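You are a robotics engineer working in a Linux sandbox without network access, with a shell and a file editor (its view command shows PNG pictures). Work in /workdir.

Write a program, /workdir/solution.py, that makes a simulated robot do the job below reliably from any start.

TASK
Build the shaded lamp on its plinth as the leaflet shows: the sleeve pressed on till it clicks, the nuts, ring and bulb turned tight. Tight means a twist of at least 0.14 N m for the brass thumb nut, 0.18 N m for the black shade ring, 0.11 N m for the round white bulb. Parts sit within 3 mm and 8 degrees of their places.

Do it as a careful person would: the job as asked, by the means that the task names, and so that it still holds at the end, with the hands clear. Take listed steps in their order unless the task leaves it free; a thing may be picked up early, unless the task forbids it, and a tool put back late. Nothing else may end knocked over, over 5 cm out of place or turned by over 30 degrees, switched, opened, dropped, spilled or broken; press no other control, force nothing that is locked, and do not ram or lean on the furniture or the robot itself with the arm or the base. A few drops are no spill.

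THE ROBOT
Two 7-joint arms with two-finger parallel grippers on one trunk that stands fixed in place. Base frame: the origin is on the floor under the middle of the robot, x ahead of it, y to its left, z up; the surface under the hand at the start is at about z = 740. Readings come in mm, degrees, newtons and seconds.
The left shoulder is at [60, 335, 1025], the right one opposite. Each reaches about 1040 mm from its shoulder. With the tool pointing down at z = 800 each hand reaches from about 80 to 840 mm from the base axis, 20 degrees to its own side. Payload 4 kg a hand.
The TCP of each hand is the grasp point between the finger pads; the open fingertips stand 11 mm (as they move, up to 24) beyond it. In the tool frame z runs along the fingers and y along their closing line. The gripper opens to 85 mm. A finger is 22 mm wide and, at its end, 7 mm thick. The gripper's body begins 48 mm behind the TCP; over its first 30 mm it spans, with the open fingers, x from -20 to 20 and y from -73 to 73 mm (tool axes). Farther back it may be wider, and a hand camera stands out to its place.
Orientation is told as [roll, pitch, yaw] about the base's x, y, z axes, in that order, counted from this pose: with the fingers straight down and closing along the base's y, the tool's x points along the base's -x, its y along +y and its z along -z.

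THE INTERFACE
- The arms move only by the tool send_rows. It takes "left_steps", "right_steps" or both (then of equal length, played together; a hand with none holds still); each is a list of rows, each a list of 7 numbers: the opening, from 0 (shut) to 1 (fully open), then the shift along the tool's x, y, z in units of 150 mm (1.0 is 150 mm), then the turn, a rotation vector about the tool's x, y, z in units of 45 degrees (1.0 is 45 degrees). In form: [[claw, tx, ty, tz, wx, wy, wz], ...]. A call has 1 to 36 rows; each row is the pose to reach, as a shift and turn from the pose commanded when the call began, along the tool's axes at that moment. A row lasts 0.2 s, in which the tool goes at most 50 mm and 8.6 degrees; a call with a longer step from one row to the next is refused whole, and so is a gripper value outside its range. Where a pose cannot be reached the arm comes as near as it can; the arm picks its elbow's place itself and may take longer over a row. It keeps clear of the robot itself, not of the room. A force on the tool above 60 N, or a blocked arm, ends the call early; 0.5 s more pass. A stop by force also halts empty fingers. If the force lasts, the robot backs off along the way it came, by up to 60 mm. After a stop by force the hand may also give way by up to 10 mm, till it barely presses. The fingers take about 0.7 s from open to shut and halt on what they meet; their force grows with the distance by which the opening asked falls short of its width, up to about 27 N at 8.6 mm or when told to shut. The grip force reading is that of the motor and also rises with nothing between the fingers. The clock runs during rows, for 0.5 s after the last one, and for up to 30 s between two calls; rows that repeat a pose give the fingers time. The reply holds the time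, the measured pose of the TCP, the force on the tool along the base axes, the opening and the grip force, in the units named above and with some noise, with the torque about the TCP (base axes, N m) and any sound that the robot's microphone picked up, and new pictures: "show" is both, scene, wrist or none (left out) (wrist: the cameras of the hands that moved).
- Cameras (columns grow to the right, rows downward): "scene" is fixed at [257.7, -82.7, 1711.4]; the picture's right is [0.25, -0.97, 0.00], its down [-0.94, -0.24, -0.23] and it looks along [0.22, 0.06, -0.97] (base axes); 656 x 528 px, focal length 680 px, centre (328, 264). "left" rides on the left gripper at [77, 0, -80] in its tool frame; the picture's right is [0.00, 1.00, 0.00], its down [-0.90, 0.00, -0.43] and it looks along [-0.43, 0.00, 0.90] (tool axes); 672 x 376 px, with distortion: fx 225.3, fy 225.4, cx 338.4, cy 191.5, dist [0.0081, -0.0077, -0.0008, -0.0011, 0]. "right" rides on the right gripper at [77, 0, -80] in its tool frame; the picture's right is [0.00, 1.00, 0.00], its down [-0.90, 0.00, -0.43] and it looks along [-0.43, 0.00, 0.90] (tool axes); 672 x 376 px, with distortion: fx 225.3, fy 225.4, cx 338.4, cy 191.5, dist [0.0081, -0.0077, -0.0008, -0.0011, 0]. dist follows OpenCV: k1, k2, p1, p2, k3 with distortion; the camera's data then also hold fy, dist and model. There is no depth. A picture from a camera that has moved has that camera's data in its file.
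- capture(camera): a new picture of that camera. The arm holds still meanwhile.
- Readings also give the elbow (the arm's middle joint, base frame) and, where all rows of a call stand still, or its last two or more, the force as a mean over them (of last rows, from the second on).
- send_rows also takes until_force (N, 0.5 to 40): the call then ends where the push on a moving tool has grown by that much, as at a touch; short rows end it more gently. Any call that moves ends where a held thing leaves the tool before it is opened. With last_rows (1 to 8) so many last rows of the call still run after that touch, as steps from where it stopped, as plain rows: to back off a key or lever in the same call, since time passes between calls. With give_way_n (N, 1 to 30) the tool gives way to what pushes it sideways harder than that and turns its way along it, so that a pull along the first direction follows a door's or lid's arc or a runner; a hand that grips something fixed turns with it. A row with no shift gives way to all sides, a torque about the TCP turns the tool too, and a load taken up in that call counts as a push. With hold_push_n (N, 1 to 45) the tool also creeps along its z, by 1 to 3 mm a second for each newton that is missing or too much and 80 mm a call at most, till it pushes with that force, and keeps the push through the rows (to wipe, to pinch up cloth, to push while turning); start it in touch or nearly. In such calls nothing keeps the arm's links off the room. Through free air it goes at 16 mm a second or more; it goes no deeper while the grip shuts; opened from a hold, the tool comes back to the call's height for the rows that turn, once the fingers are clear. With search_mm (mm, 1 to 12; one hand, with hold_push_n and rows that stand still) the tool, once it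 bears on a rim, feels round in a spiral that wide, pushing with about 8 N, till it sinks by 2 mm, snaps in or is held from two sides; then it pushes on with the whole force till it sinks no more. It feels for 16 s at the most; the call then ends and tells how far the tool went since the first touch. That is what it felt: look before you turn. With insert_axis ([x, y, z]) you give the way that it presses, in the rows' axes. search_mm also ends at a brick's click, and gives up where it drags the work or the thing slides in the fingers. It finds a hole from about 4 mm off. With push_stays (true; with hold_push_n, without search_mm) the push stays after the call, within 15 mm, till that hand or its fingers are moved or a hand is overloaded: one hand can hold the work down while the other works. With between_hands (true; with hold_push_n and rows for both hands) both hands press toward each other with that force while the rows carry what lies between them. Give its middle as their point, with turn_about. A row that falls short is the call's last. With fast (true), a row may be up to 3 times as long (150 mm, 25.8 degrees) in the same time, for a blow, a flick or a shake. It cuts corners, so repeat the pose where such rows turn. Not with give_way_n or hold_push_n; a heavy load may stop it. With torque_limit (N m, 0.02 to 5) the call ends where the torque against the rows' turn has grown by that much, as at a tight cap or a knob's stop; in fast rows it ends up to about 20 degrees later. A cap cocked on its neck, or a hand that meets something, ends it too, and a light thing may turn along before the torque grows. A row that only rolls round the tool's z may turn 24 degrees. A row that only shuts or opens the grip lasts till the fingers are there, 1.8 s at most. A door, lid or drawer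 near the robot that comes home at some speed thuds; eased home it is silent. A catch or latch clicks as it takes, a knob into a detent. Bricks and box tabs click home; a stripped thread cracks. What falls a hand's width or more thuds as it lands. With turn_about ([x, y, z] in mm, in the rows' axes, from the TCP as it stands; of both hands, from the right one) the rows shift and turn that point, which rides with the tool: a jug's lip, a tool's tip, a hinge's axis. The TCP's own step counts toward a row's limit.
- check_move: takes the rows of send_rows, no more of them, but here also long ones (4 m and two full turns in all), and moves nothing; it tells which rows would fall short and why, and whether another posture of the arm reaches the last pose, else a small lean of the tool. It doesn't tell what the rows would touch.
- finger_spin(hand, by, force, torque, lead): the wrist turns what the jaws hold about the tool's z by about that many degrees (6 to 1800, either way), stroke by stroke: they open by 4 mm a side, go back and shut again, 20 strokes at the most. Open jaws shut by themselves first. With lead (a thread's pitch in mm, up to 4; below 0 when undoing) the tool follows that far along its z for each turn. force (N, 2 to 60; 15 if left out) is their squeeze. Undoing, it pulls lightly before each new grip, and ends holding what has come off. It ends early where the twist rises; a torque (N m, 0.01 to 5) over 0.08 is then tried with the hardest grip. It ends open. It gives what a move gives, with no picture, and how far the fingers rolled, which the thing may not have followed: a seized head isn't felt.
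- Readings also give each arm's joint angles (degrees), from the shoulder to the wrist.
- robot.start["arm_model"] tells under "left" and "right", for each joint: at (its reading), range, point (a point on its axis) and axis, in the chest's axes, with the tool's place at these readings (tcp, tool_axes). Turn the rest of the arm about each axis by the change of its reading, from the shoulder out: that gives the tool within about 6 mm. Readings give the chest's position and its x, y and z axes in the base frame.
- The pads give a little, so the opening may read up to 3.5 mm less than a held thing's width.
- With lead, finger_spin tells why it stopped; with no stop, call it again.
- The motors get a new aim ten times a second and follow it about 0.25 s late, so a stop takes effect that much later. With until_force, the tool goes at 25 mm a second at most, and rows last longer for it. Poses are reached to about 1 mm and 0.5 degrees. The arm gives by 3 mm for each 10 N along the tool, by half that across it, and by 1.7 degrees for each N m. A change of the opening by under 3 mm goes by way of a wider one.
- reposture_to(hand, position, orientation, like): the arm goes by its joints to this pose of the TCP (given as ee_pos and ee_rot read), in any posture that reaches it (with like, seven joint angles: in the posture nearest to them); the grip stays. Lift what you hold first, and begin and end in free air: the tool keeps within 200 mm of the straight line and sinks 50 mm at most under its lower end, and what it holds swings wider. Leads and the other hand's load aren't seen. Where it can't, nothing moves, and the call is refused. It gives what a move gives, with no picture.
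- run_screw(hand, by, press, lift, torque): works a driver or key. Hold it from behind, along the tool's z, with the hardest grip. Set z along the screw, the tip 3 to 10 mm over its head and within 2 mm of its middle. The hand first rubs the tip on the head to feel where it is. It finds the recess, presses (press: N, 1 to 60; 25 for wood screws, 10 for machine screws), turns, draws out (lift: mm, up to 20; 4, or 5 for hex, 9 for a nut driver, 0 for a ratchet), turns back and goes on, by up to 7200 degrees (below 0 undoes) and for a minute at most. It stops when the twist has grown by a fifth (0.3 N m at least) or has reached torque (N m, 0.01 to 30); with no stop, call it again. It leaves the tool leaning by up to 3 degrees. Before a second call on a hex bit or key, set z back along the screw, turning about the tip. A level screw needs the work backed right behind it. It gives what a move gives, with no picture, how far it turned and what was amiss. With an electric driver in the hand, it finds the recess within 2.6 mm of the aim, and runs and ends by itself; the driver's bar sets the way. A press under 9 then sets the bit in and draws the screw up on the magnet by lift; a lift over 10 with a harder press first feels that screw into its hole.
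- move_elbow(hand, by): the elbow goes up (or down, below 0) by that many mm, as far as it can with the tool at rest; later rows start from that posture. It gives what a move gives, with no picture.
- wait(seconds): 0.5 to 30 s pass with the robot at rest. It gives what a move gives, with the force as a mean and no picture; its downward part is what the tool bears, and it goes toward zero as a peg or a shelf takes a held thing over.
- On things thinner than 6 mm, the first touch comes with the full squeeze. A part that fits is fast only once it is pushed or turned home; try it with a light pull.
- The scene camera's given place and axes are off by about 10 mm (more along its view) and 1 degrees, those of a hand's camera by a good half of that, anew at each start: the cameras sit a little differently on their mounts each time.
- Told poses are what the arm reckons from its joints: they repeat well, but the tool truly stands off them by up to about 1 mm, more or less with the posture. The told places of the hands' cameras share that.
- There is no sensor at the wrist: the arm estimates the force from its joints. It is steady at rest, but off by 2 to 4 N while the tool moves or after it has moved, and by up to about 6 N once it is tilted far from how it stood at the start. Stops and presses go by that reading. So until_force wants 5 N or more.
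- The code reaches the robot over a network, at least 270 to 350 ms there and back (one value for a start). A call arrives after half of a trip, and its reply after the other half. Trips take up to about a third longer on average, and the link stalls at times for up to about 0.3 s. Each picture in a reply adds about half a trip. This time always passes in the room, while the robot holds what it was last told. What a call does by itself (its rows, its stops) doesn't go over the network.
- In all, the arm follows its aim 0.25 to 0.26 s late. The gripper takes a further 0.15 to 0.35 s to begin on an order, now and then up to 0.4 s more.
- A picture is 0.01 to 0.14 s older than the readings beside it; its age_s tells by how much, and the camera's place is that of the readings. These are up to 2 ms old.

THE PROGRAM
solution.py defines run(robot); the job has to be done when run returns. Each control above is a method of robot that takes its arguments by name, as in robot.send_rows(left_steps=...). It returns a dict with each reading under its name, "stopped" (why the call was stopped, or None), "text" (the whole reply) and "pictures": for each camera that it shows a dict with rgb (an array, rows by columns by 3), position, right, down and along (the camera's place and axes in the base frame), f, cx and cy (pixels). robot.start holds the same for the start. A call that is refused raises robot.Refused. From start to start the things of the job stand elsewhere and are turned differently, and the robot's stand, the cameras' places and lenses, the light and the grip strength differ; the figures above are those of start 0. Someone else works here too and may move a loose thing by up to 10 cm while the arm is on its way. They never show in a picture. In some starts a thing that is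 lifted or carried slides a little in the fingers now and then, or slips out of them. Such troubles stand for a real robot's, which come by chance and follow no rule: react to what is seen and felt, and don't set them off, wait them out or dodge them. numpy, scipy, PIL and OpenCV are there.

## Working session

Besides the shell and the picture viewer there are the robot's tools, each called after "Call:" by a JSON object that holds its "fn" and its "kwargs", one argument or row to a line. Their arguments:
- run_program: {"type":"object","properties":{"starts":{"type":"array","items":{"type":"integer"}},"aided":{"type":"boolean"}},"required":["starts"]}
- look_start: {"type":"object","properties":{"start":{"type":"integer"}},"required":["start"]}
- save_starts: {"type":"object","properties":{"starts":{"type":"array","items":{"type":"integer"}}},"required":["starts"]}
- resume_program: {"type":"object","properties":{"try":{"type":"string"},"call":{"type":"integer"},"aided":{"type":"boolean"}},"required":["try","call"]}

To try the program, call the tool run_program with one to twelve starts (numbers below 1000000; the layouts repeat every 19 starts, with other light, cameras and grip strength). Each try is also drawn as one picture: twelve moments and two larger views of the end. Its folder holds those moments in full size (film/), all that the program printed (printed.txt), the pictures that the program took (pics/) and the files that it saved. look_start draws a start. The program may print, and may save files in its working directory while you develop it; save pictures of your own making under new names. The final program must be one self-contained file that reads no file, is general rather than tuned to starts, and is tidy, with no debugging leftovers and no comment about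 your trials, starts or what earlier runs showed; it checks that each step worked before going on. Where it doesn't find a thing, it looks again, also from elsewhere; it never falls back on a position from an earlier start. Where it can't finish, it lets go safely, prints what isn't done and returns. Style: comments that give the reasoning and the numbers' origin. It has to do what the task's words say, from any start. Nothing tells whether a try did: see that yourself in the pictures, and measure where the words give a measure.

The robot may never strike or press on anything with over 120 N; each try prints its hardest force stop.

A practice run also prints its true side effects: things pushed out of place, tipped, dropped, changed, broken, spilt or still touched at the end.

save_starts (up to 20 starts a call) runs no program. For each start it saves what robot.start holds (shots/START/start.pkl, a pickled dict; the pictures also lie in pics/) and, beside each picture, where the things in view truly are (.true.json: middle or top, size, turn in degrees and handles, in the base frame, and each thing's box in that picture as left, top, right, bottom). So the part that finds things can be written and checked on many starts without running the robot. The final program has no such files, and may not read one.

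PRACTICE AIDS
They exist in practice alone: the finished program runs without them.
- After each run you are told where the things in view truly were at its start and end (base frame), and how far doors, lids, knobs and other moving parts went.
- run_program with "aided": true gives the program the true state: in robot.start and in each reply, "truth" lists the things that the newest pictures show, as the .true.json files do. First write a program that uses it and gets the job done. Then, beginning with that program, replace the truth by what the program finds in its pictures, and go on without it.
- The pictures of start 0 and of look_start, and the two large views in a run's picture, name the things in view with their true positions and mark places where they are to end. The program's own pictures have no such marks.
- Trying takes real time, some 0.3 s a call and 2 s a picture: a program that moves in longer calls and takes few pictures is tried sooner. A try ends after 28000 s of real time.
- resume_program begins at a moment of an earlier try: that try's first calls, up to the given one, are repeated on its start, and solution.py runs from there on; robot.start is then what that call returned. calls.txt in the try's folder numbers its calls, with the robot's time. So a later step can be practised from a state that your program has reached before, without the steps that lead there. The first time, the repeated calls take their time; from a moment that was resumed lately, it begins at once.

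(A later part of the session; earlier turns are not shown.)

```bash
cd /workdir && cat dev/src/a_geo.py dev/src/b_shapes.py dev/src/e_arm.py
```

```text
import itertools
import math
import re
from dataclasses import dataclass
from functools import lru_cache

import cv2
import numpy as np
from scipy.optimize import least_squares
from scipy.spatial.transform import Rotation

# ---------------------------------------------------------------- geometry

UP = np.array([0.0, 0.0, 1.0])
TOOL_DOWN = np.diag([-1.0, 1.0, -1.0])      # the tool's axes at roll = pitch = yaw = 0


def unit(v):
    return v / (np.linalg.norm(v, axis=-1, keepdims=True) + 1e-9)


def turn(axis, degrees):
    return Rotation.from_rotvec(np.asarray(axis, float) * degrees, degrees=True).as_matrix()


def angle(a, b):
    return math.degrees(math.acos(np.clip(unit(a) @ unit(b), -1, 1)))


def swing(a, b):
    """The shortest rotation that takes direction a to direction b."""
    axis = np.cross(a, b)
    if np.linalg.norm(axis) < 1e-6:
        axis = np.cross(a, [0.6, 0.8, 0.0])
    return turn(unit(axis), angle(a, b))


def wrap(degrees):
    return (degrees + 180) % 360 - 180


def evenly(weights, count):
    """So many indices, spread in proportion to the weights."""
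    total = np.cumsum(weights)
    return np.searchsorted(total, (np.arange(count) + 0.5) / count * total[-1])


def tool_axes(roll=0.0, pitch=0.0, yaw=0.0):
    return Rotation.from_euler('xyz', [roll, pitch, yaw], degrees=True).as_matrix() @ TOOL_DOWN


class Pose:
    """A frame: origin p and axes R (as columns). Calling it maps points out of the frame."""

    def __init__(self, p=(0, 0, 0), R=np.eye(3)):
        self.p, self.R = np.array(p, float), np.array(R, float)

    def __call__(self, points):
        return np.asarray(points, float) @ self.R.T + self.p

    def __matmul__(self, other):
        return Pose(self(other.p), self.R @ other.R)

    def inverse(self):
        return Pose(-self.p @ self.R, self.R.T)

    def shifted(self, by):
        return Pose(self.p + by, self.R)

    def spun(self, degrees):
        """Turned about its own z."""
        return Pose(self.p, self.R @ turn(UP, degrees))

    def gap(self, other):
        """How far another pose is from this one: mm and degrees."""
        cos = (np.trace(self.R.T @ other.R) - 1) / 2
        return np.linalg.norm(other.p - self.p), math.degrees(math.acos(np.clip(cos, -1, 1)))

    @property
    def axis(self):
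        return self.R[:, 2]

    @property
    def tilt(self):
        return angle(self.axis, UP)


# ---------------------------------------------------------------- the gripper

def fingertip(width):
    """How far the tips stand beyond the TCP: 11 mm open, 24 mm shut, on a link 56.8 mm long."""
    return math.sqrt(56.8 ** 2 - (width / 2 - 5.46) ** 2) - 32.04


def hand_slabs(width):
    """The hand as convex slabs in the tool frame, those that its camera sees first. Each is an
    outline of (y, z) corners, drawn out from one x to another."""
    gap, tip = width / 2, fingertip(width)
    pad = [(gap, tip), (gap + 7.5, tip), (gap + 7.5, tip - 20), (gap + 14, tip - 38), (gap, tip - 38)]
    links = [(gap, tip - 38), (gap + 14, tip - 38), (gap + 31, tip - 50),
             (61 + 0.14 * width, -63 - 0.28 * width), (38, -92), (8, -78)]
    slabs = [(-half, half, np.array(corners) * [side, 1]) for half, corners in ((11, pad), (19, links)) for side in (1, -1)]
    for x0, x1, y, z0, z1 in ((-20, 20, 38, -92, -62),          # palm
                              (-42, 42, 42, -150, -85),         # motor
                              (-48, 48, 48, -330, -150),        # wrist
                              (0, 85, 52, -175, -125),          # the wing on the wrist
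                              (20, 100, 20, -110, -68)):        # camera
        slabs.append((x0, x1, np.array([(-y, z0), (y, z0), (y, z1), (-y, z1)])))
    return [np.array([np.c_[np.full(len(corners), x), corners] for x in (x0, x1)]) for x0, x1, corners in slabs]


@lru_cache(64)
def hand_points(width):
    """Points on the two pads, 4 mm apart, and on the rest of the hand, 12 mm apart."""
    points = []
    for k, (low, high) in enumerate(hand_slabs(width)):
        spacing = 4 if k < 2 else 12
        edge = np.vstack([np.linspace(a, b, 2 + int(np.linalg.norm(b - a) / spacing))[1:]
                          for a, b in zip(low, np.roll(low, -1, 0))])
        face = np.vstack([low.mean(0) + (edge[::2] - low.mean(0)) * share for share in (0.33, 0.67)])
        shifts = np.linspace(0, high[0] - low[0], 2 + int((high - low)[0, 0] / spacing))
        points.append(np.vstack([*(edge + shifts[:, None]), face, face + shifts[-1]]))
    return np.vstack(points[:2]), np.vstack(points[2:])


# ---------------------------------------------------------------- shapes

class Piece:
    """A profile of (radius, height) corners swept round an upright axis, or round a core
    rectangle of the given half sizes. Corners marked with a third entry show as edges."""

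    CELL = 0.25     # mm, the grid of the inside test

    def __init__(self, profile, core=(0, 0), at=(0, 0), ball=None):
        self.corners = np.array([c[:2] for c in profile], float)
        self.core, self.at, self.ball = np.array(core, float), np.array([*at, 0.0]), ball
        self.low = self.corners.min(0) - 1
        grid = np.zeros(((self.corners.max(0) + 2 - self.low) / self.CELL).astype(int)[::-1], np.uint8)
        polygon = self.corners.copy()
        polygon[polygon[:, 0] == 0, 0] = -1     # reach over the axis, which the erosion must spare
        cv2.fillPoly(grid, [np.round((polygon - self.low) / self.CELL).astype(np.int32)], 1)
        self.grid = cv2.erode(grid, np.ones((5, 5), np.uint8))
        rings = [self.ring(*c[:2], 2.0) for c in profile if len(c) > 2]
        self.rim = np.vstack([p for p, _ in rings])
        self.rim_way = np.vstack([np.cross(UP, out) for _, out in rings])
        self.rim_weight = np.hstack([np.full(len(p), c[2]) for (p, _), c in
                                     zip(rings, [c for c in profile if len(c) > 2])])
        self.walk = []      # (radius, height, unit step along the profile), every 2 mm
        for a, b in zip(self.corners, np.roll(self.corners, -1, 0)):
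            n = max(1, round(np.linalg.norm(b - a) / 2))
            self.walk += [(*(a + (b - a) * (k + 0.5) / n), *unit(b - a)) for k in range(n) if a[0] or b[0]]
        self.walk = np.array(self.walk)

    def ring(self, radius, height, spacing):
        """Points of one level line, with their outward directions."""
        n = max(3, round(radius * math.pi / 2 / spacing))
        points, outs = [], []
        for k in range(4):
            a = (k + (np.arange(n) + 0.5) / n) * math.pi / 2
            out = np.c_[np.cos(a), np.sin(a)]
            corner = np.sign(out[0]) * self.core
            side = np.round([math.cos((k + 1) * math.pi / 2), math.sin((k + 1) * math.pi / 2)])
            way = np.array([-side[1], side[0]])
            run = np.arange(spacing / 2, 2 * abs(way @ self.core), spacing)[:, None]
            points += [corner + radius * out, corner + radius * side + run * way]
            outs += [out, np.tile(side, (len(run), 1))]
        points, outs = np.vstack(points), np.vstack(outs)
        return np.c_[points, np.full(len(points), height)] + self.at, np.c_[outs, np.zeros(len(outs))]

    def skin(self, spacing):
        rings = [self.ring(r, h, spacing)[0] for r, h, _, _ in self.walk[::max(1, round(spacing / 2))]]
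        x, y = np.meshgrid(*[np.arange(-half, half, spacing) for half in self.core])
        return np.vstack(rings + [np.c_[x.ravel(), y.ravel(), np.full(x.size, self.corners[:, 1].max())] + self.at])

    def inside(self, points):
        q = points - self.at
        r = np.hypot(np.maximum(abs(q[..., 0]) - self.core[0], 0), np.maximum(abs(q[..., 1]) - self.core[1], 0))
        column = ((r - self.low[0]) / self.CELL + 0.5).astype(int).clip(0, self.grid.shape[1] - 1)
        row = ((q[..., 2] - self.low[1]) / self.CELL + 0.5).astype(int).clip(0, self.grid.shape[0] - 1)
        return self.grid[row, column] > 0

    def outline(self, eye):
        """Rows of (point, direction, weight) on the edges, and on the limbs as seen from eye."""
        rows = [np.c_[self.rim, self.rim_way, self.rim_weight]]
        if not self.core.any():
            e = eye - self.at
            r, h, dr, dh = self.walk.T
            # Where the line of sight grazes a cone: its normal (dh, -dr) is square to that line.
            cos = (dh * r + dr * (e[2] - h)) / (dh * math.hypot(e[0], e[1]) + 1e-9)
            on = (abs(cos) < 0.95) & (dh > 0.3)
            if self.ball:
                on &= h < self.ball[2]
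            for sign in (1, -1):
                a = math.atan2(e[1], e[0]) + sign * np.arccos(cos[on])
                out = np.c_[np.cos(a), np.sin(a), np.zeros(len(a))]
                rows.append(np.c_[out * r[on, None] + np.outer(h[on], UP) + self.at,
                                  out * dr[on, None] + np.outer(dh[on], UP), np.ones(len(a))])
        if self.ball:
            radius, height, neck = self.ball
            sight = eye - height * UP
            lift = radius / np.linalg.norm(sight)
            a = np.linspace(0, 2 * math.pi, round(math.pi * radius), endpoint=False)
            out = np.c_[np.cos(a), np.sin(a), 0 * a] @ swing(UP, sight).T
            points = height * UP + radius * (lift * unit(sight) + math.sqrt(1 - lift ** 2) * out)
            rows.append(np.c_[points, np.cross(unit(sight), out), np.ones(len(a))][points[:, 2] > neck])
        return np.vstack(rows)


class Shape:
    """A thing made of pieces. Its origin is the middle of its underside."""

    def __init__(self, *pieces):
        self.pieces = pieces
        self.round = not any(p.core.any() for p in pieces)
        self.height = max(p.corners[:, 1].max() for p in pieces)
        self.middle = (pieces[0].ball[1] if pieces[0].ball else self.height / 2) * UP
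        self.radius = max(p.corners[:, 0].max() + p.core.max() for p in pieces)
        self.skin = np.vstack([p.skin(2.5 if self.radius < 65 else 5) for p in pieces])
        self.rims = np.vstack([p.ring(r, h, 6)[0] for p in pieces for r, h in p.corners])
        self.size = np.linalg.norm(self.rims - self.middle, axis=1).max()
        self.sketches = None

    def in_sight(self, points, eye):
        reach = np.arange(1.0, min(2 * self.size + 20, 90), 1.5)
        path = points[:, None] + unit(eye - points)[:, None] * reach[:, None]
        return ~np.any([p.inside(path).any(1) for p in self.pieces], 0)

    def outline(self, eye):
        rows = np.vstack([p.outline(eye) for p in self.pieces])
        return rows[self.in_sight(rows[:, :3], eye)]

    def sketch(self, degrees):
        """Outline rows, and 24 points on the thing followed by 24 just beside it, as seen from
        +x so many degrees off the axis. They are tabled, so that many poses are tried at once."""
        if self.sketches is None:
            lines, dots = [], []
            for a in range(0, 181, 4) if self.round else [0]:
                axes = turn([0, 1, 0], a)
                eye = self.middle + 200 * axes[:, 2]
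                rows, skin = self.outline(eye), self.skin[self.in_sight(self.skin, eye)]
                lines.append(rows[evenly(rows[:, 6], 48)])
                hull = cv2.convexHull(np.float32((self.skin - self.middle) @ axes[:, :2]))[:, 0]
                sides = np.roll(hull, -1, 0) - hull
                border = (hull + sides * np.linspace(0, 0.9, 10)[:, None, None]).swapaxes(0, 1).reshape(-1, 2)
                border = border[evenly(np.repeat(np.linalg.norm(sides, axis=1), 10), 24)]
                dots.append(np.r_[skin[evenly(np.ones(len(skin)), 24)],
                                  self.middle + (border + 4 * unit(border)) @ axes[:, :2].T])
            self.sketches = np.float32(lines), np.float32(dots)
        row = np.minimum(np.round(degrees / 4).astype(int), len(self.sketches[0]) - 1)
        return self.sketches[0][row], self.sketches[1][row]


# The kit, in mm, as measured in the hand cameras' pictures. A corner's third entry says how
# much its edge counts: faint and crowded edges less, small sharp holes more.
TABLE = 740         # as the task states it
TRIES = 8           # of each step
STROKE = 305        # degrees of one turning stroke, out of the last joint's 350
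STUD = 45           # from the plinth's middle, along its length
PLINTH_BACK = 50    # its middle from the board's, towards the leaflet
BULB_BLOCK = (-67, -215, 0)     # a wooden block with a hole, in the board's frame
PLINTH = Shape(Piece([(0, 0), (8, 0), (8, 19, 1), (5, 22, 0.5), (0, 22)], core=(62, 42)),
               *[Piece([(0, 22), (2.4, 22), (2.4, 35, 1), (0, 35)], at=(x, 0)) for x in (-STUD, STUD)])
BOARD = Shape(Piece([(0, 0), (8, 0), (8, 12, 1), (3.4, 12, 1), (0, 12)], core=(117, 260)))
HOLDER = Shape(Piece([(0, 0), (11.8, 0.5, 0.7), (12, 5.8, 1), (0, 6)], core=(46, 10)),
               Piece([(15, 6, 0.7), (19.1, 5.8, 0.5), (19.5, 14, 0.5), (14.9, 14, 1)]),
               *[Piece([(2.9, 0), (4, 0), (4, 6), (2.9, 6, 3)], at=(x, 0)) for x in (-STUD, STUD)])
NUT = Shape(Piece([(2.5, 0, 2), (6.1, 0, 1), (6.1, 3.6, 0.5), (10.8, 3.6, 1), (10.9, 11.7, 1), (2.5, 12, 2)]))
INSERT = Shape(Piece([(0, 0), (13.9, 0, 1), (14, 15.8, 1), (11.7, 16.6, 0.7), (8.4, 16.6, 1), (3.9, 16.6),
                      (3.9, 17.4, 1), (0, 18)]))
SLEEVE = Shape(Piece([(14.5, 0.4, 0.5), (19.5, 0, 1), (19.5, 13.5), (24.9, 13.5, 1), (25, 16.8, 1), (19.5, 17),
                      (19.5, 39.7, 1), (14.6, 39.8, 1)]))
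SHADE = Shape(Piece([(20.8, 0), (36.5, 0), (60, 19.8), (58.8, 20.9, 1), (36, 1.2), (20.8, 1.1, 2)]))
RING = Shape(Piece([(20.4, 0.5, 1), (27.6, 0.2, 1), (27.6, 12.7, 1), (20.4, 12.8, 1)]))
BULB = Shape(Piece([(0, 0), (5, 0), (12.9, 5.5, 1), (13.1, 24.5, 1), (14, 30), (17, 40), (20.4, 46.5), (22.5, 56),
                    (19.5, 67.2), (11.2, 75.5), (0, 78.5)], ball=(22.5, 56, 44)))


@dataclass(eq=False)
class Part:
    name: str
    shape: Shape
    colour: str
    seat: tuple             # its origin when it is home, in the plinth's frame
    entry: float            # how far above that it first meets what it goes on
    grip: tuple             # height of the grasp on its axis, width there, how far the tips pass it
    thread: tuple = None    # pitch, length of thread, tightening torque
    pose: Pose = None       # None while it is not known
    placed: bool = False    # it has been put on the lamp
    home: bool = False      # and was seen to be on its seat


def kit():
    """The parts in the leaflet's order."""
    return [Part('holder', HOLDER, 'white', (0, 0, 22), 13, (4, 44, 2.5)),
            *[Part('thumb nut', NUT, 'brass', (x, 0, 28), 7, (8, 21.8, 3.5), (1, 5.5, 0.22)) for x in (-STUD, STUD)],
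            Part('insert', INSERT, 'beige', (0, 0, 28), 8, (14, 28, 4)),
            Part('sleeve', SLEEVE, 'black', (0, 0, 36), 10, (31, 39, 8)),
            Part('shade', SHADE, 'white', (0, 0, 53.5), 22.5, (11.9, 3, 0)),
            Part('shade ring', RING, 'black', (0, 0, 54.6), 21.4, (9, 55.4, 3), (2.6, 8, 0.3)),
            Part('bulb', BULB, 'white', (0, 0, 46.6), 29.4, (56, 45, 12), (3.6, 9, 0.2))]


# ---------------------------------------------------------------- the arms

class Trouble(Exception):
    """A step went amiss; another try may mend it."""


class Link:
    """The robot's controls, with its latest readings."""

    def __init__(self, robot):
        self.robot, self.reading = robot, dict(robot.start)
        self.clicked = False    # the sleeve's catch was heard to take, and not to let go since

    def __call__(self, control, **arguments):
        try:
            reply = getattr(self.robot, control)(**arguments)
        except self.robot.Refused as refusal:
            raise Trouble(f'{control} was refused: {refusal}')
        self.reading.update(reply)
        for line in reply['text'].splitlines():
            if line.startswith('heard'):
                for sound in re.findall('snap|pop', line):
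                    self.clicked = sound == 'snap'
        return reply


class Arm:
    UPPER, FORE, HAND = 421, 314, 310   # shoulder to elbow to wrist to TCP, from the arm's model

    def __init__(self, link, side):
        self.link, self.side, self.out = link, side, 1 if side == 'left' else -1
        self.shoulder = np.array([60, 335 * self.out, 1025])
        self.rest = Pose([380, 440 * self.out, 1060], tool_axes(yaw=70 * self.out))    # above the leaflets
        self.aim, self.opening = self.pose, 85     # what it was last told
        self.mount, self.mat = np.zeros(6), None    # of its camera
        self.held, self.in_hand = None, None        # a part, and its pose in the tool frame

    @property
    def pose(self):
        return Pose(self.link.reading[self.side + '_ee_pos'], tool_axes(*self.link.reading[self.side + '_ee_rot']))

    @property
    def width(self):
        return self.link.reading[self.side + '_grip_width']

    def posture(self, pose=None):
        """The last joint's angle (+-175 at most; it falls as the tool rolls forward), the wrist's
        bend (117 at most) and the wrist's distance from the shoulder (245 to 735 mm). For a pose
        yet to be reached, the elbow is reckoned up and 25 degrees outward, as the arm carries it."""
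        elbow = self.link.reading[self.side + '_elbow'] - self.shoulder if pose is None else None
        pose = pose or self.pose
        wrist = pose(-self.HAND * UP) - self.shoulder
        reach = np.linalg.norm(wrist)
        if elbow is None:
            line = wrist / reach
            up = unit(UP - line * line[2])
            along = (self.UPPER ** 2 - self.FORE ** 2 + reach ** 2) / (2 * reach)
            across = math.sqrt(max(self.UPPER ** 2 - along ** 2, 0))
            elbow = along * line + across * (0.91 * up + 0.42 * self.out * np.cross(up, line))
        forearm = (wrist - elbow) @ pose.R
        return math.degrees(math.atan2(forearm[1], forearm[0])), angle(forearm, UP), reach

    def strain(self, pose):
        """0 for a pose that is easy to take, more near the joints' ends, infinite beyond them."""
        roll, bend, reach = self.posture(pose)
        over = np.array([abs(roll) - 115, bend - 97, 40 - bend, (reach - 680) / 1.5, (305 - reach) / 1.5])
        return np.maximum(over, 0).sum() if over.max() < 33 else math.inf

    def route(self, start, end, step=40):
        """Poses along the straight line, a row apart. The tool rolls the way round that keeps
        its last joint off the stops."""
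        lean = Rotation.from_matrix(swing(start.axis, end.axis)).as_rotvec(degrees=True)
        rest = (turn(lean, 1) @ start.R).T @ end.R
        roll = math.degrees(math.atan2(rest[1, 0], rest[0, 0]))
        here = start.gap(self.pose)
        by_joint = self.posture(None if here[1] < 3 and here[0] < 150 else start)[0] - self.posture(end)[0]
        if abs(by_joint - roll) > 200 and abs(roll) > 20:
            roll = by_joint + wrap(roll - by_joint)
        count = math.ceil(max(np.linalg.norm(end.p - start.p) / step, math.hypot(roll, *lean) / 8, 1))
        return [Pose(start.p + (end.p - start.p) * k, turn(lean, k) @ start.R).spun(roll * k)
                for k in np.arange(1, count + 1) / count]

    def row(self, step):
        return [self.opening / 85, *map(float, step.p / 150),
                *map(float, Rotation.from_matrix(step.R).as_rotvec(degrees=True) / 45)]

    def reaches(self, poses):
        into = self.aim.inverse()
        rows = [self.row(into @ pose) for pose in poses[::-1][::math.ceil(len(poses) / 36)][::-1]]
        try:
            return 'fall short' not in self.link('check_move', **{self.side + '_steps': rows})['text']
        except Trouble:
            return False

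    def send(self, rows, **options):
        """Returns whether the call ended at a touch that was asked for."""
        reply = self.link('send_rows', **{self.side + '_steps': rows}, **options)
        stopped, last = reply['stopped'] or '', Pose(np.multiply(rows[-1][1:4], 150), turn(rows[-1][4:], 45))
        # Rows count from the pose last told. The joints stick and slip by half a mm about that,
        # and give under a load, so it is reckoned on from the rows. It is drawn a little towards
        # the reading after a move through the air, and set to it where the robot does the same.
        told = self.aim @ last
        off = told.inverse() @ self.pose
        trust = 1 if stopped or 'out of reach' in reply['text'] else 0.3 * (not options and np.linalg.norm(last.p) > 20)
        self.aim = told @ Pose(trust * off.p, turn(Rotation.from_matrix(off.R).as_rotvec(degrees=True), trust))
        if stopped and 'as was asked' not in stopped:
            raise Trouble(stopped)
        return bool(stopped)

    def follow(self, poses, **options):
        """Goes through the poses, in calls of at most 36 rows and under half a turn."""
        while poses:
            here = self.aim
            count = next((k for k, pose in enumerate(poses[:36]) if here.gap(pose)[1] > 165), min(len(poses), 36))
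            if self.send([self.row(here.inverse() @ pose) for pose in poses[:count]], **options):
                return True
            far, turned = self.pose.gap(poses[count - 1])
            if far > 7 or turned > 4:
                raise Trouble(f'the {self.side} arm fell short')
            poses = poses[count:]
        return False

    def move(self, goal, step=25):
        far, turned = self.aim.gap(goal)
        if far > 0.3 or turned > 0.3:
            self.follow(self.route(self.aim, goal, step))

    def feel(self, goal, force=7, step=2):
        """Goes slowly towards the goal and returns whether it met something. A stop acts 0.25 s
        late, which at 2 mm a row adds about 8 N."""
        return self.follow(self.route(self.aim, goal, step), until_force=force)

    def grip(self, opening):
        opening = float(min(opening, 85))
        if opening != self.opening:
            self.opening = opening
            self.send([self.row(Pose())])

    def roll(self, degrees, feed=0.0):
        count = math.ceil(abs(degrees) / 23.5 + 1e-6)
        self.send([[self.opening / 85, 0, 0, float(feed * k / 150), 0, 0, float(degrees * k / 45)]
                   for k in np.arange(1, count + 1) / count])

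    def unwind(self, x=400):
        """Takes a plain posture high over the bench, whatever way the joints were wound."""
        self.link('reposture_to', hand=self.side, position=[x, 260 * self.out, 1060],
                  orientation=[0, 8, 25 * self.out], like=[-10, 25, -30, 85, 10, 75, 125])
        self.aim = self.pose

    def view(self, picture=None):
        """A new picture, or a given one, with what the hand and its load hide marked."""
        view = View(picture or self.link('capture', camera=self.side)['pictures'][self.side], self.mount)
        view.mat = self.mat
        for slab in hand_slabs(self.width)[:5]:
            view.block(self.pose(slab.reshape(-1, 3)))
        return view
```

```bash
cd /workdir && cat dev/src/f_job.py
```

```text
# ---------------------------------------------------------------- choosing a grasp

def grasps(part, leaning):
    """Ways to hold a part, as (cost, the tool's pose in the part's frame). The fingers close along
    the part's y. Leaning about that line, or holding it nearer a pad's edge, makes room."""
    height, width, beyond = part.grip
    if part.shape is SHADE:
        # Too wide for the jaws, it is pinched by its wall, which rises at 41 degrees.
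        axes = tool_axes(49, 0, 90)
        return [(0, Pose([49, 0, height] - fingertip(width) * axes[:, 2], axes).spun(flip)) for flip in (0, 180)]
    ways = []
    for lean in range(-150, 151, 10) if leaning else [0]:
        axes = tool_axes(pitch=lean)
        ways += [(0.3 * abs(lean) + 2 * abs(aside) + 5 * short,
                  Pose(height * UP + axes @ [aside, 0, beyond - short - fingertip(width)], axes))
                 for aside in (0, 4, -4, 8, -8) for short in (0, 2)]
    return sorted(ways, key=lambda way: way[0])


@dataclass
class Plan:
    arm: Arm
    grasp: Pose     # the tool in the part's frame
    opening: float
    start: Pose     # the part as it lies, and where it goes, each spun to suit the arm
    goal: Pose
    final: bool     # it goes onto the lamp, rather than onto the mat for a better hold


class Job:
    def __init__(self, robot):
        self.link = Link(robot)
        self.arms = [Arm(self.link, side) for side in ('left', 'right')]
        self.arm = self.arms[0]     # the one at work; the other keeps out of the way
        self.parts = kit()
        self.plinth = Part('plinth', PLINTH, 'wood', (0, 0, 0), 0, None, home=True)
        self.bench = None

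    def things(self, but=None):
        """All that is known to lie on the bench."""
        return [t for t in [self.plinth] + self.parts if t.pose is not None and t not in (but, self.arm.held)]

    def lamp(self):
        return [t for t in self.things() if t.home]

    def base_of(self, part):
        """The part that this one is centred by."""
        shape = PLINTH if part.shape in (HOLDER, NUT) else HOLDER if part.shape in (INSERT, SLEEVE) else SLEEVE
        return next(t for t in self.lamp() if t.shape is shape)

    def seat(self, part):
        base = self.base_of(part)
        return base.pose @ Pose(np.subtract(part.seat, base.seat))

    # ------------------------------------------------------------ getting about

    def use(self, arm):
        for other in self.arms:
            if other is not arm and other.pose.gap(other.rest)[0] > 30:
                self.arm = other
                self.travel(other.rest)
        self.arm = arm

    def headroom(self):
        """A function that tells how far the hand and its load would be above everything."""
        arm, above = self.arm, self.bench.relief(self.things(), 8)
        points = np.vstack([*hand_points(round(arm.width)), *([arm.in_hand(arm.held.shape.rims)] if arm.held else [])])
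        return lambda pose: above(pose(points)).min()

    def travel(self, goal):
        """Up, across and down. A load is carried as low as is clear, so that it can't fall far."""
        arm, room = self.arm, self.headroom()
        start, step, clear = arm.aim, *((22, 10) if arm.held else (40, 15))
        for level in np.arange(min(start.p[2], goal.p[2]), 1150, 8):
            a, b = (pose.shifted(max(level - pose.p[2], 0) * UP) for pose in (start, goal))
            if all(room(pose) > clear for pose in [a] + arm.route(a, b, 10)):
                break
        up, down = bool(a.p[2] > start.p[2]), bool(b.p[2] > goal.p[2])
        # A corner's pose is given twice, or the arm, which lags, would cut it.
        arm.follow((arm.route(start, a, step) + [a]) * up + arm.route(a, b, step) + ([b] + arm.route(b, goal, step)) * down)

    # ------------------------------------------------------------ looking

    def look(self, pose, aim):
        """Three pictures of the aim: from 65 mm to either side of the tool's pose, and from there."""
        arm, room, views = self.arm, self.headroom(), []
        side = 65 * unit(np.cross(UP, aim - pose([77, 0, -80])))
        side *= 1 if side @ (arm.pose.p - pose.p) > 0 else -1
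        for shift in (side, -side, 0):
            place = pose.shifted(shift)
            if arm.strain(place) == math.inf:
                place = pose.shifted(0.4 * shift + 25 * UP)
            try:
                self.travel(place.shifted(max(16 - room(place), 0) * UP))
            except Trouble as trouble:
                if 'fell short' not in str(trouble) or not np.any(shift):
                    raise
            views.append(arm.view())
            if arm.held and np.any(shift):
                views[-1].block((arm.pose @ arm.in_hand)(arm.held.shape.rims))
        return views

    def look_round(self, arm, askew=0):
        """Pictures of the arm's half of the bench from all sides. The fingers pass over the
        tallest part, the standing bulb."""
        self.use(arm)
        arm.grip(85)
        board, views = self.bench.board, []
        for u, v, yaw, pitch, roll, distance in ((0, 60, 20, 5, 0, 330), (50, 0, 20, 0, 18, 240), (70, 180, 20, -8, 0, 250),
                                                 (-90, 190, 40, 8, 0, 230), (0, 220, 95, 0, 0, 250),
                                                 (-90, 170, 160, -5, 0, 260), (-80, 20, 190, -5, 10, 260)):
            aim, places = board([u, v * arm.out, BOARD.height]), []
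            for more_yaw, more_pitch, farther in itertools.product((0, 25, -25, 50), (0, 12, -12), (0, 50, 100)):
                R = board.R @ tool_axes(roll * arm.out, pitch + more_pitch, (yaw + askew + more_yaw) * arm.out)
                place = Pose(aim - R @ ([77, 0, -80] + (distance + farther) * np.array([-0.27, 0, 0.96])), R)
                cost = arm.strain(place) + 0.4 * abs(more_yaw) + abs(more_pitch) + 0.3 * farther
                if cost < math.inf and place.p[2] > board.p[2] + 130:
                    places.append((cost, place))
            if places:
                try:
                    self.travel(min(places, key=lambda p: p[0])[1])
                except Trouble as trouble:
                    if 'fell short' not in str(trouble):
                        raise
                views.append(arm.view())
        return views

    def survey(self):
        """Finds the board, calibrates both hand cameras on it, and finds the plinth and the parts."""
        views = {arm: [arm.view(self.link.reading['pictures'][arm.side])] for arm in self.arms}
        for x in (400, 520, 300):
            for arm in self.arms:
                arm.unwind(x)
                views[arm].append(arm.view())
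                arm.mat = mat_colour(views[arm])
                for view in views[arm]:
                    view.mat, view.maps = arm.mat, {}
            board = find_board(sum(views.values(), []), TABLE)
            if board:
                break
        else:
            raise Trouble('the work board is not to be seen')
        self.bench, spots = Bench(board, np.zeros((0, 3))), []
        for arm in self.arms:
            views[arm] = views[arm][-1:]
            for askew in (0, 30):
                views[arm] += self.look_round(arm, askew)
                calibration = calibrate(views[arm])
                if calibration:
                    arm.mount = calibration[0]
                    spots.append(calibration[1])
                    break
            else:
                raise Trouble(f'the {arm.side} camera shows too little to calibrate it')
        every = sum(views.values(), [])
        board = find_board(every, TABLE) or board
        for way in board.R.T[:2]:
            board = best_fit(BOARD, board, np.outer((0, 4.5, -4.5), way), every, (5, 5, 3), (0.01, 0.01, 2))[0]

        # Calibration leaves a camera's place along the tool unsure by 2 mm, so both cameras are
        # made to agree on the board's height: the table's stated one, if they bear that out.
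        heights = [fit(BOARD, board, views[arm], (2, 2, 3), (0.01, 0.01, 0.3), 2.5)[0].p[2] for arm in self.arms]
        board.p[2] = TABLE if abs(np.mean(heights) - TABLE) < 3.5 else np.mean(heights)
        mat = board(sheet_of_points(np.arange(-110, 110, 6), np.arange(-255, 255, 6), BOARD.height))
        for arm, height in zip(self.arms, heights):
            arm.mount[:3] += (height - board.p[2]) * np.array([0, -0.43, 0.9])
            shown = [(view, *view.project(mat)) for view in views[arm]]
            arm.mat = np.median(np.vstack([lookup(v.rgb, uv)[v.sees(uv, d) & (d < 380)] for v, uv, d in shown]), 0)
            for view in views[arm]:
                view.remount(arm.mount)
                view.mat, view.maps = arm.mat, {}
        board = fit(BOARD, board, every, (2, 2, 0.01), (0.01, 0.01, 0.5), 2)[0]
        self.bench = Bench(board, np.vstack(spots))
        self.plinth.pose, share, _ = fit(PLINTH, board @ Pose([PLINTH_BACK, 0, BOARD.height], turn(UP, 90)),
                                         every, (1.5, 1.5, 0.3), (0.01, 0.01, 1), 2)
        if share < 0.25:
            raise Trouble('the plinth is not in its blocks')
        self.find_missing(every)
        if any(part.pose is None for part in self.parts):
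            self.find_missing(every + sum((self.look_round(arm, 45) for arm in self.arms[::-1]), []))

    def places(self, round_about=None, radius=0):
        """Points within some radius, or over the lamp's end of the table, up to the next board."""
        board = self.bench.board
        u, v, _ = (10, 0, 0) if round_about is None else board.inverse()(round_about)
        far_u, far_v = (180, 288) if round_about is None else (radius, radius)
        return board(sheet_of_points(np.arange(u - far_u, u + far_u, 3), np.arange(v - far_v, v + far_v, 3), 0))

    def find_missing(self, views):
        """The big parts go first, so that a small one is not taken for a feature of theirs."""
        for part in sorted(self.parts, key=lambda p: -p.shape.size):
            if part.pose is None:
                part.pose = locate(part, views, self.bench, self.things(), self.places())

    def find(self, part, views):
        """Looks for a loose part where it was, then round there, then all over the bench."""
        was, part.pose = part.pose, None
        for radius in (15, 130) if was else ():
            part.pose = locate(part, views, self.bench, self.things(), self.places(was(part.shape.middle), radius))
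            if part.pose:
                return
        views = list(views)
        for askew, arm in itertools.product((0, 45), sorted(self.arms, key=lambda a: a is not self.arm)):
            views += self.look_round(arm, askew)
            self.find_missing(views)
            if part.pose:
                return
        raise Trouble(f'the {part.name} is not to be seen')

    def keep_track(self, views, but):
        """Follows any other loose part that should show in these pictures and has been moved."""
        for part in self.things(but):
            middle = part.pose(part.shape.middle)
            shown = [v for v in views if v.sees(*v.project(middle)) and np.linalg.norm(v.pose.p - middle) < 300]
            if not part.home and len(shown) > 1 and likeness(part, middle[None], part.pose.R[None], shown)[0][0] < 0.3:
                part.pose = locate(part, views, self.bench, self.things(part), self.places(middle, 130)) or part.pose

    def find_lamp(self, part, views, covers=()):
        """Measures anew, with the hand as it is now held, the part that this one is centred by."""
        base, lamp = self.base_of(part), self.lamp()
        covers = [t for t in lamp if t not in (base, part)] + list(covers)
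        pose, share, amount = fit(base.shape, base.pose, views, (1.5, 1.5, 1), (0.01, 0.01, 0.01 if base.shape.round else 0.7), 3, covers)
        if share > 0.2:
            moved = pose @ base.pose.inverse()
            for thing in lamp:
                thing.pose = moved @ thing.pose

    def see_held(self, view):
        """Measures how the part sits in the fingers. One picture can't tell near from far, but the
        pads fix it sideways and it can only have slid downward."""
        arm, part = self.arm, self.arm.held
        expected, tries = arm.pose @ arm.in_hand, []
        shift, twist = ((3, 3, 3), (6, 6, 6)) if part.shape is SHADE else ((0.15, 0.7, 4), (0.5, 4, 0.3))
        for slid in (0, 4, 8):
            pose, share, _ = fit(part.shape, expected.shifted(-slid * UP), [view], shift, twist, 4, axes=arm.pose.R)
            tries.append((share - 0.01 * slid, pose))
        share, pose = max(tries, key=lambda t: t[0])
        if share > 0.25:
            if part.shape is not SHADE and angle(pose.axis, expected.axis) < 4:
                pose = fit(part.shape, Pose(pose(part.shape.middle) - expected.R @ part.shape.middle, expected.R),
                           [view], shift, (0.01,) * 3, 2, axes=arm.pose.R)[0]
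            arm.in_hand = arm.pose.inverse() @ pose

    # ------------------------------------------------------------ planning

    def free_spots(self, part):
        """A few places on the mat with room round them, near the plinth, which both arms reach."""
        points = self.bench.board(sheet_of_points(np.arange(-135, 136, 5), np.arange(-280, 281, 5), BOARD.height))
        flat = abs(self.bench.relief(self.things(part), 0)(points)) < 0.5
        room = 5 * cv2.distanceTransform(np.uint8(flat), cv2.DIST_L2, 5) - part.shape.radius * (1 if part.shape.round else 0.6)
        merit = np.minimum(room, 35) - 0.08 * np.linalg.norm(points - self.plinth.pose.p, axis=2)
        spots = []
        for _ in range(3):
            spots.append(points[np.unravel_index(merit.argmax(), merit.shape)])
            merit[np.linalg.norm(points - spots[-1], axis=2) < 50] = -1e3
        return spots

    def goals(self, part, final):
        """Where a part may be put next, as (cost, pose)."""
        spins = range(0, 360, 15 if final else 30) if part.shape.round else (0, 180)
        if final:
            return [(0, self.seat(part).spun(spin)) for spin in spins]
        # Let go within 15 degrees of upright, it settles so. One that is upside down can't be
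        # turned over in one go; it is laid on its side first.
        tilts = [(0, 0), (15, 15)] + [(60, 90), (70, 100)] * (part.pose.tilt > 115) if part.shape.round else [(0, 0)]
        goals = []
        for (rank, spot), (cost, tilt), spin in itertools.product(enumerate(self.free_spots(part)), tilts, spins):
            for sign in (1, -1) if tilt else (1,):
                R = self.plinth.pose.spun(spin).R @ turn([0, 1, 0], sign * tilt)
                middle = spot - ((part.shape.rims - part.shape.middle) @ R[2]).min() * UP
                goals.append((cost + 4 * rank, Pose(middle - R @ part.shape.middle, R)))
        return goals

    def options(self, part, final):
        """Plans to take the part to a goal, cheapest first."""
        tight, wide = (self.bench.relief(self.things(part), margin) for margin in (1.5, 7))
        width = part.grip[1]

        def weigh(arm, tool, opening):
            """The cost of having the open hand there, and how much higher it would have to be."""
            lean = angle(tool.axis, -UP)
            cost = arm.strain(tool) + 0.3 * lean if lean < 62 else math.inf
            if cost == math.inf:
                return cost, 0
            pads, body = hand_points(round(opening))
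            pads = tool(np.vstack([pads, hand_points(round(width))[0], pads - 30 * UP]))
            body = tool(np.vstack([body, body - 30 * UP]) if lean > 10 else body)
            gap = min(tight(pads).min() - 1, wide(body).min() - 3)
            return cost + 15 * (wide(pads).min() < min(gap, 0)), max(-gap, 0)

        goals, options = self.goals(part, final), []
        starts = [part.pose.spun(spin) for spin in (range(0, 360, 15) if part.shape.round else (0, 180))]
        openings = [(0, 10)] if part.shape is SHADE else [(0, width + 18), (12, width + 8)]
        for (own, grasp), arm in itertools.product(grasps(part, not final or part.shape is BULB), self.arms):
            if len(options) > 12 and own > options[12][0] - 10:
                break
            picks = []
            for start, (extra, opening) in itertools.product(starts, openings):
                cost, low = weigh(arm, start @ grasp, opening)
                if cost < math.inf and low < 2.5:
                    picks.append((cost + extra + 25 * low + 0.06 * arm.pose.gap(start @ grasp)[1], start, opening))
            picks = sorted(picks, key=lambda p: p[0])[:3]
            puts = []
            for extra, goal in goals if picks else ():
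                cost, low = weigh(arm, goal @ grasp, width + 8)
                if cost < math.inf and low < (2.5 if final else 7) + (part.thread[1] if final and part.thread else 0):
                    turned = abs(arm.posture(goal @ grasp)[0] - arm.posture(picks[0][1] @ grasp)[0])
                    puts.append((cost + extra + 8 * low + 0.03 * turned, goal if final else goal.shifted(low * UP)))
            for (a, start, opening), (b, goal) in itertools.product(picks, sorted(puts, key=lambda p: p[0])[:2]):
                options.append((own + a + b + 10 * (arm is not self.arm), Plan(arm, grasp, opening, start, goal, final)))
            options.sort(key=lambda o: o[0])
        return [plan for _, plan in options]

    def plan(self, part):
        """Straight onto the lamp if it can be; else onto the mat first. A tilted nut always goes
        by the mat, as it must sit true in the fingers."""
        for final in (False,) if part.shape is NUT and part.pose.tilt > 12 else (True, False):
            for plan in self.options(part, final)[:12]:
                arm, there = plan.arm, plan.start @ plan.grasp
                self.use(arm)
                stops = [arm.pose, there @ Pose(-55 * UP), there, there.shifted(40 * UP),
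                         (plan.goal @ plan.grasp).shifted((part.entry + 20) * UP), plan.goal @ plan.grasp]
                if arm.reaches(sum((arm.route(a, b) for a, b in zip(stops, stops[1:])), [])):
                    return plan
        raise Trouble(f'neither hand can get at the {part.name}')

    # ------------------------------------------------------------ handling

    def pick_up(self, part):
        """Looks at the part from where the hand starts its approach, as it may have been moved."""
        if part.pose is None:
            self.find(part, [])
        for looks in range(5):
            plan = self.plan(part)
            arm, there = plan.arm, plan.start @ plan.grasp
            ready = there @ Pose(-55 * UP)
            arm.grip(plan.opening)
            far, turned = arm.pose.gap(ready)
            if looks == 4 or (looks and far < 35 and turned < 25):
                break
            views = self.look(ready, part.pose(part.shape.middle))
            self.find(part, views)
            self.keep_track(views, part)
        if far > 35:
            self.travel(ready)
        arm.move(ready)
        met = arm.feel(there, 9, 4)
        if met and arm.pose.gap(there)[0] > 3.5:
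            arm.move(ready)
            raise Trouble(f'the fingers met something on the way to the {part.name}')
        if met:
            arm.move(arm.pose.shifted(UP))
        off = (arm.pose.inverse() @ there).p * [1, 0, 1]   # closing centres it along y
        arm.grip(0)
        if not max(part.grip[1] - 3.5, 1.2) < arm.width < part.grip[1] + 3:
            arm.grip(plan.opening)
            arm.move(ready)
            raise Trouble(f'the fingers closed to {arm.width} mm on the {part.name}')
        arm.held, arm.in_hand = part, Pose(off) @ plan.grasp.inverse()
        return plan

    def let_go(self):
        """Opens a little and draws back along the fingers, which clears the shade's rim too."""
        arm, part = self.arm, self.arm.held
        part.pose, arm.held = arm.pose @ arm.in_hand, None
        arm.grip(part.grip[1] + 8)
        arm.move(arm.pose @ Pose(-35 * UP), 12)

    def set_down(self, goal):
        arm = self.arm
        self.travel((goal @ arm.in_hand.inverse()).shifted(20 * UP))
        before = arm.in_hand
        self.see_held(arm.view())
        slid = (arm.pose @ before).p[2] - (arm.pose @ arm.in_hand).p[2]
        arm.feel((goal @ before.inverse()).shifted((max(slid, 0) - 1) * UP))
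        self.let_go()

    def put_on(self, part, spun):
        """Lowers the held part onto the lamp. If it stops on a rim, it is lifted, and tried again
        after a new look, a little to one side."""
        arm = self.arm
        # A nut is set on its stud. The ring and the bulb are let go 3 mm short of their thread:
        # as that takes hold it jerks them, which in a hard grip can pop the sleeve's catch.
        short = 3 if part.shape in (RING, BULB) else 0
        level = (part.thread[1] if part.thread else 0) + short
        aside = [(0, 0)] + [(r * math.cos(a), r * math.sin(a)) for r, first in ((1.0, 0), (1.9, 0.8))
                            for a in first + np.arange(4) * math.pi / 2]

        def tool(height, x=0, y=0):
            return Pose(self.seat(part).p + [x, y, height], spun.R) @ arm.in_hand.inverse()

        for x, y in aside:
            views = self.look(tool(part.entry + 18), self.seat(part).p)
            self.see_held(views[-1])
            views[-1].block((arm.pose @ arm.in_hand)(part.shape.rims))
            self.find_lamp(part, views)
            if not part.shape.round:
                spun = min((self.seat(part).spun(s) for s in (0, 180)), key=lambda seat: seat.gap(spun)[1])
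            arm.move(tool(part.entry + 4, x, y))
            arm.feel(tool(level - (0 if short else 2.5), x, y), 6)
            left = (arm.pose @ arm.in_hand).p[2] - self.seat(part).p[2] - level
            if part.shape is SLEEVE and left < 5 and not self.link.clicked:
                arm.feel(tool(-7, x, y), 18, 1)
            if self.link.clicked if part.shape is SLEEVE else left < 3.5:
                return self.let_go()
            arm.move(arm.pose.shifted((part.entry + 6 - level - left) * UP), 8)
        raise Trouble(f'the {part.name} does not go on')

    def over(self, part, height):
        """Chooses the arm and the upright pose of its tool over the part's seat."""
        poses = [(arm.strain(pose) + 0.05 * arm.pose.gap(pose)[1] + 15 * (arm is not self.arm), arm, pose)
                 for arm in self.arms for yaw in range(0, 360, 15)
                 for pose in [Pose(self.seat(part).p + height * UP, tool_axes(yaw=yaw))]]
        _, arm, pose = min(poses, key=lambda p: p[0])
        self.use(arm)
        return pose

    def inspect(self, part):
        """How far above its seat the part stands on the lamp; None if it is not there."""
        pose = self.over(part, part.shape.height + 55)
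        self.arm.grip(max(self.arm.opening, 60))
        views = self.look(pose, self.seat(part).p)
        part.home = False
        self.find_lamp(part, views, [part])
        seat, lamp = self.seat(part), self.lamp()
        travel = part.thread[1] if part.thread else 3
        pose, share, _ = max((fit(part.shape, seat.shifted(height * UP), views, (1.5, 1.5, 3), (3, 3, 0.5), 3, lamp)
                              for height in (0, travel / 2, travel)), key=lambda f: f[1])
        off = seat.inverse() @ pose
        if share < 0.25 or math.hypot(*off.p[:2]) > 3.5 or off.tilt > 10:
            self.find(part, views)
            return None
        part.pose = pose
        return off.p[2]

    def screw(self, part, left):
        """Runs the part down the thread that is left, and tightens it. The strokes use a light grip,
        which slips when the part bottoms, before any harm is done."""
        (pitch, _, torque), (height, width, beyond) = part.thread, part.grip
        hold = height - beyond + fingertip(width)
        pose = self.over(part, hold + left)
        arm = self.arm
        arm.grip(width + 8)
        self.travel(pose.shifted((part.shape.height - height + beyond + 16) * UP))
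        if arm.feel(pose, 9, 3):
            arm.move(arm.pose.shifted(30 * UP))
            raise Trouble(f'the fingers met something on the way to the {part.name}')
        light = width - (3.2 if part.shape is NUT else 2.4)     # 3 N for each mm
        for _ in range(math.ceil(left / pitch * 360 / STROKE + 0.6)):
            arm.grip(width + 7)
            arm.roll(arm.posture()[0] - STROKE / 2)
            arm.move(Pose(pose.p, swing(arm.aim.axis, -UP) @ arm.aim.R))
            arm.grip(light)
            if arm.width < light + 0.5:
                raise Trouble(f'the {part.name} is not between the fingers')
            feed = min(pitch * STROKE / 360, max(left, 0))
            arm.roll(STROKE, feed + 0.5)
            left, pose = left - feed, pose.shifted(-feed * UP)
        arm.grip(width + 7)
        arm.roll(arm.posture()[0] - 60)
        arm.move(Pose(pose.p, swing(arm.aim.axis, -UP) @ arm.aim.R))
        stopped = self.link('finger_spin', hand=arm.side, by=360, force=12, torque=torque, lead=pitch)['stopped'] or ''
        arm.aim = arm.pose
        arm.opening = min(arm.width, 85)
        arm.grip(width + 8)
        arm.move(arm.pose.shifted(35 * UP))
        return 'rose to the torque' in stopped

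    def mount(self, part):
        """One of the leaflet's steps, taken on from wherever the part has got to."""
        left = self.inspect(part) if part.placed else None
        if left is None:
            part.placed = False
            for _ in range(4):
                plan = self.pick_up(part)
                if plan.final:
                    break
                self.set_down(plan.goal)
            else:
                raise Trouble(f'the {part.name} will not stand upright')
            self.put_on(part, plan.goal)
            part.placed = True
            left = self.inspect(part)
        if left is not None and part.thread:
            tight = self.screw(part, left)
            left = self.inspect(part)
            if not tight:
                raise Trouble(f'the {part.name} is not yet tight')
        if left is None or left > 2:
            part.placed = left is not None and part.thread is not None
            raise Trouble(f'the {part.name} is not on its seat')
        part.home = True

    def recover(self):
        """Leaves the hand empty and clear, with what it held standing on the mat."""
        arm, part = self.arm, self.arm.held
        if part and arm.width < max(part.grip[1] - 6, 1):
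            part.pose, arm.held = arm.pose @ arm.in_hand, None      # it slipped out near here
        if arm.held:
            spot = self.free_spots(part)[0]
            now = arm.pose @ arm.in_hand
            self.set_down(Pose(spot - (part.shape.rims @ now.R[2]).min() * UP, now.R))
        arm.move(arm.pose.shifted(max(10, 25 - self.headroom()(arm.pose)) * UP))

    def build(self):
        self.survey()
        for part in self.parts:
            for tries_left in range(TRIES - 1, -1, -1):
                try:
                    self.mount(part)
                    break
                except Trouble as trouble:
                    if not tries_left:
                        raise
                    print(f'Trying the {part.name} again: {trouble}')
                    self.recover()
            print(f'The {part.name} is on.')
        self.use(None)


def run(robot):
    job = Job(robot)
    try:
        job.build()
        print('The lamp is built.')
    except Trouble as trouble:
        print(f'Stopped: {trouble}. Not done:', ', '.join(part.name for part in job.parts if not part.home))
```

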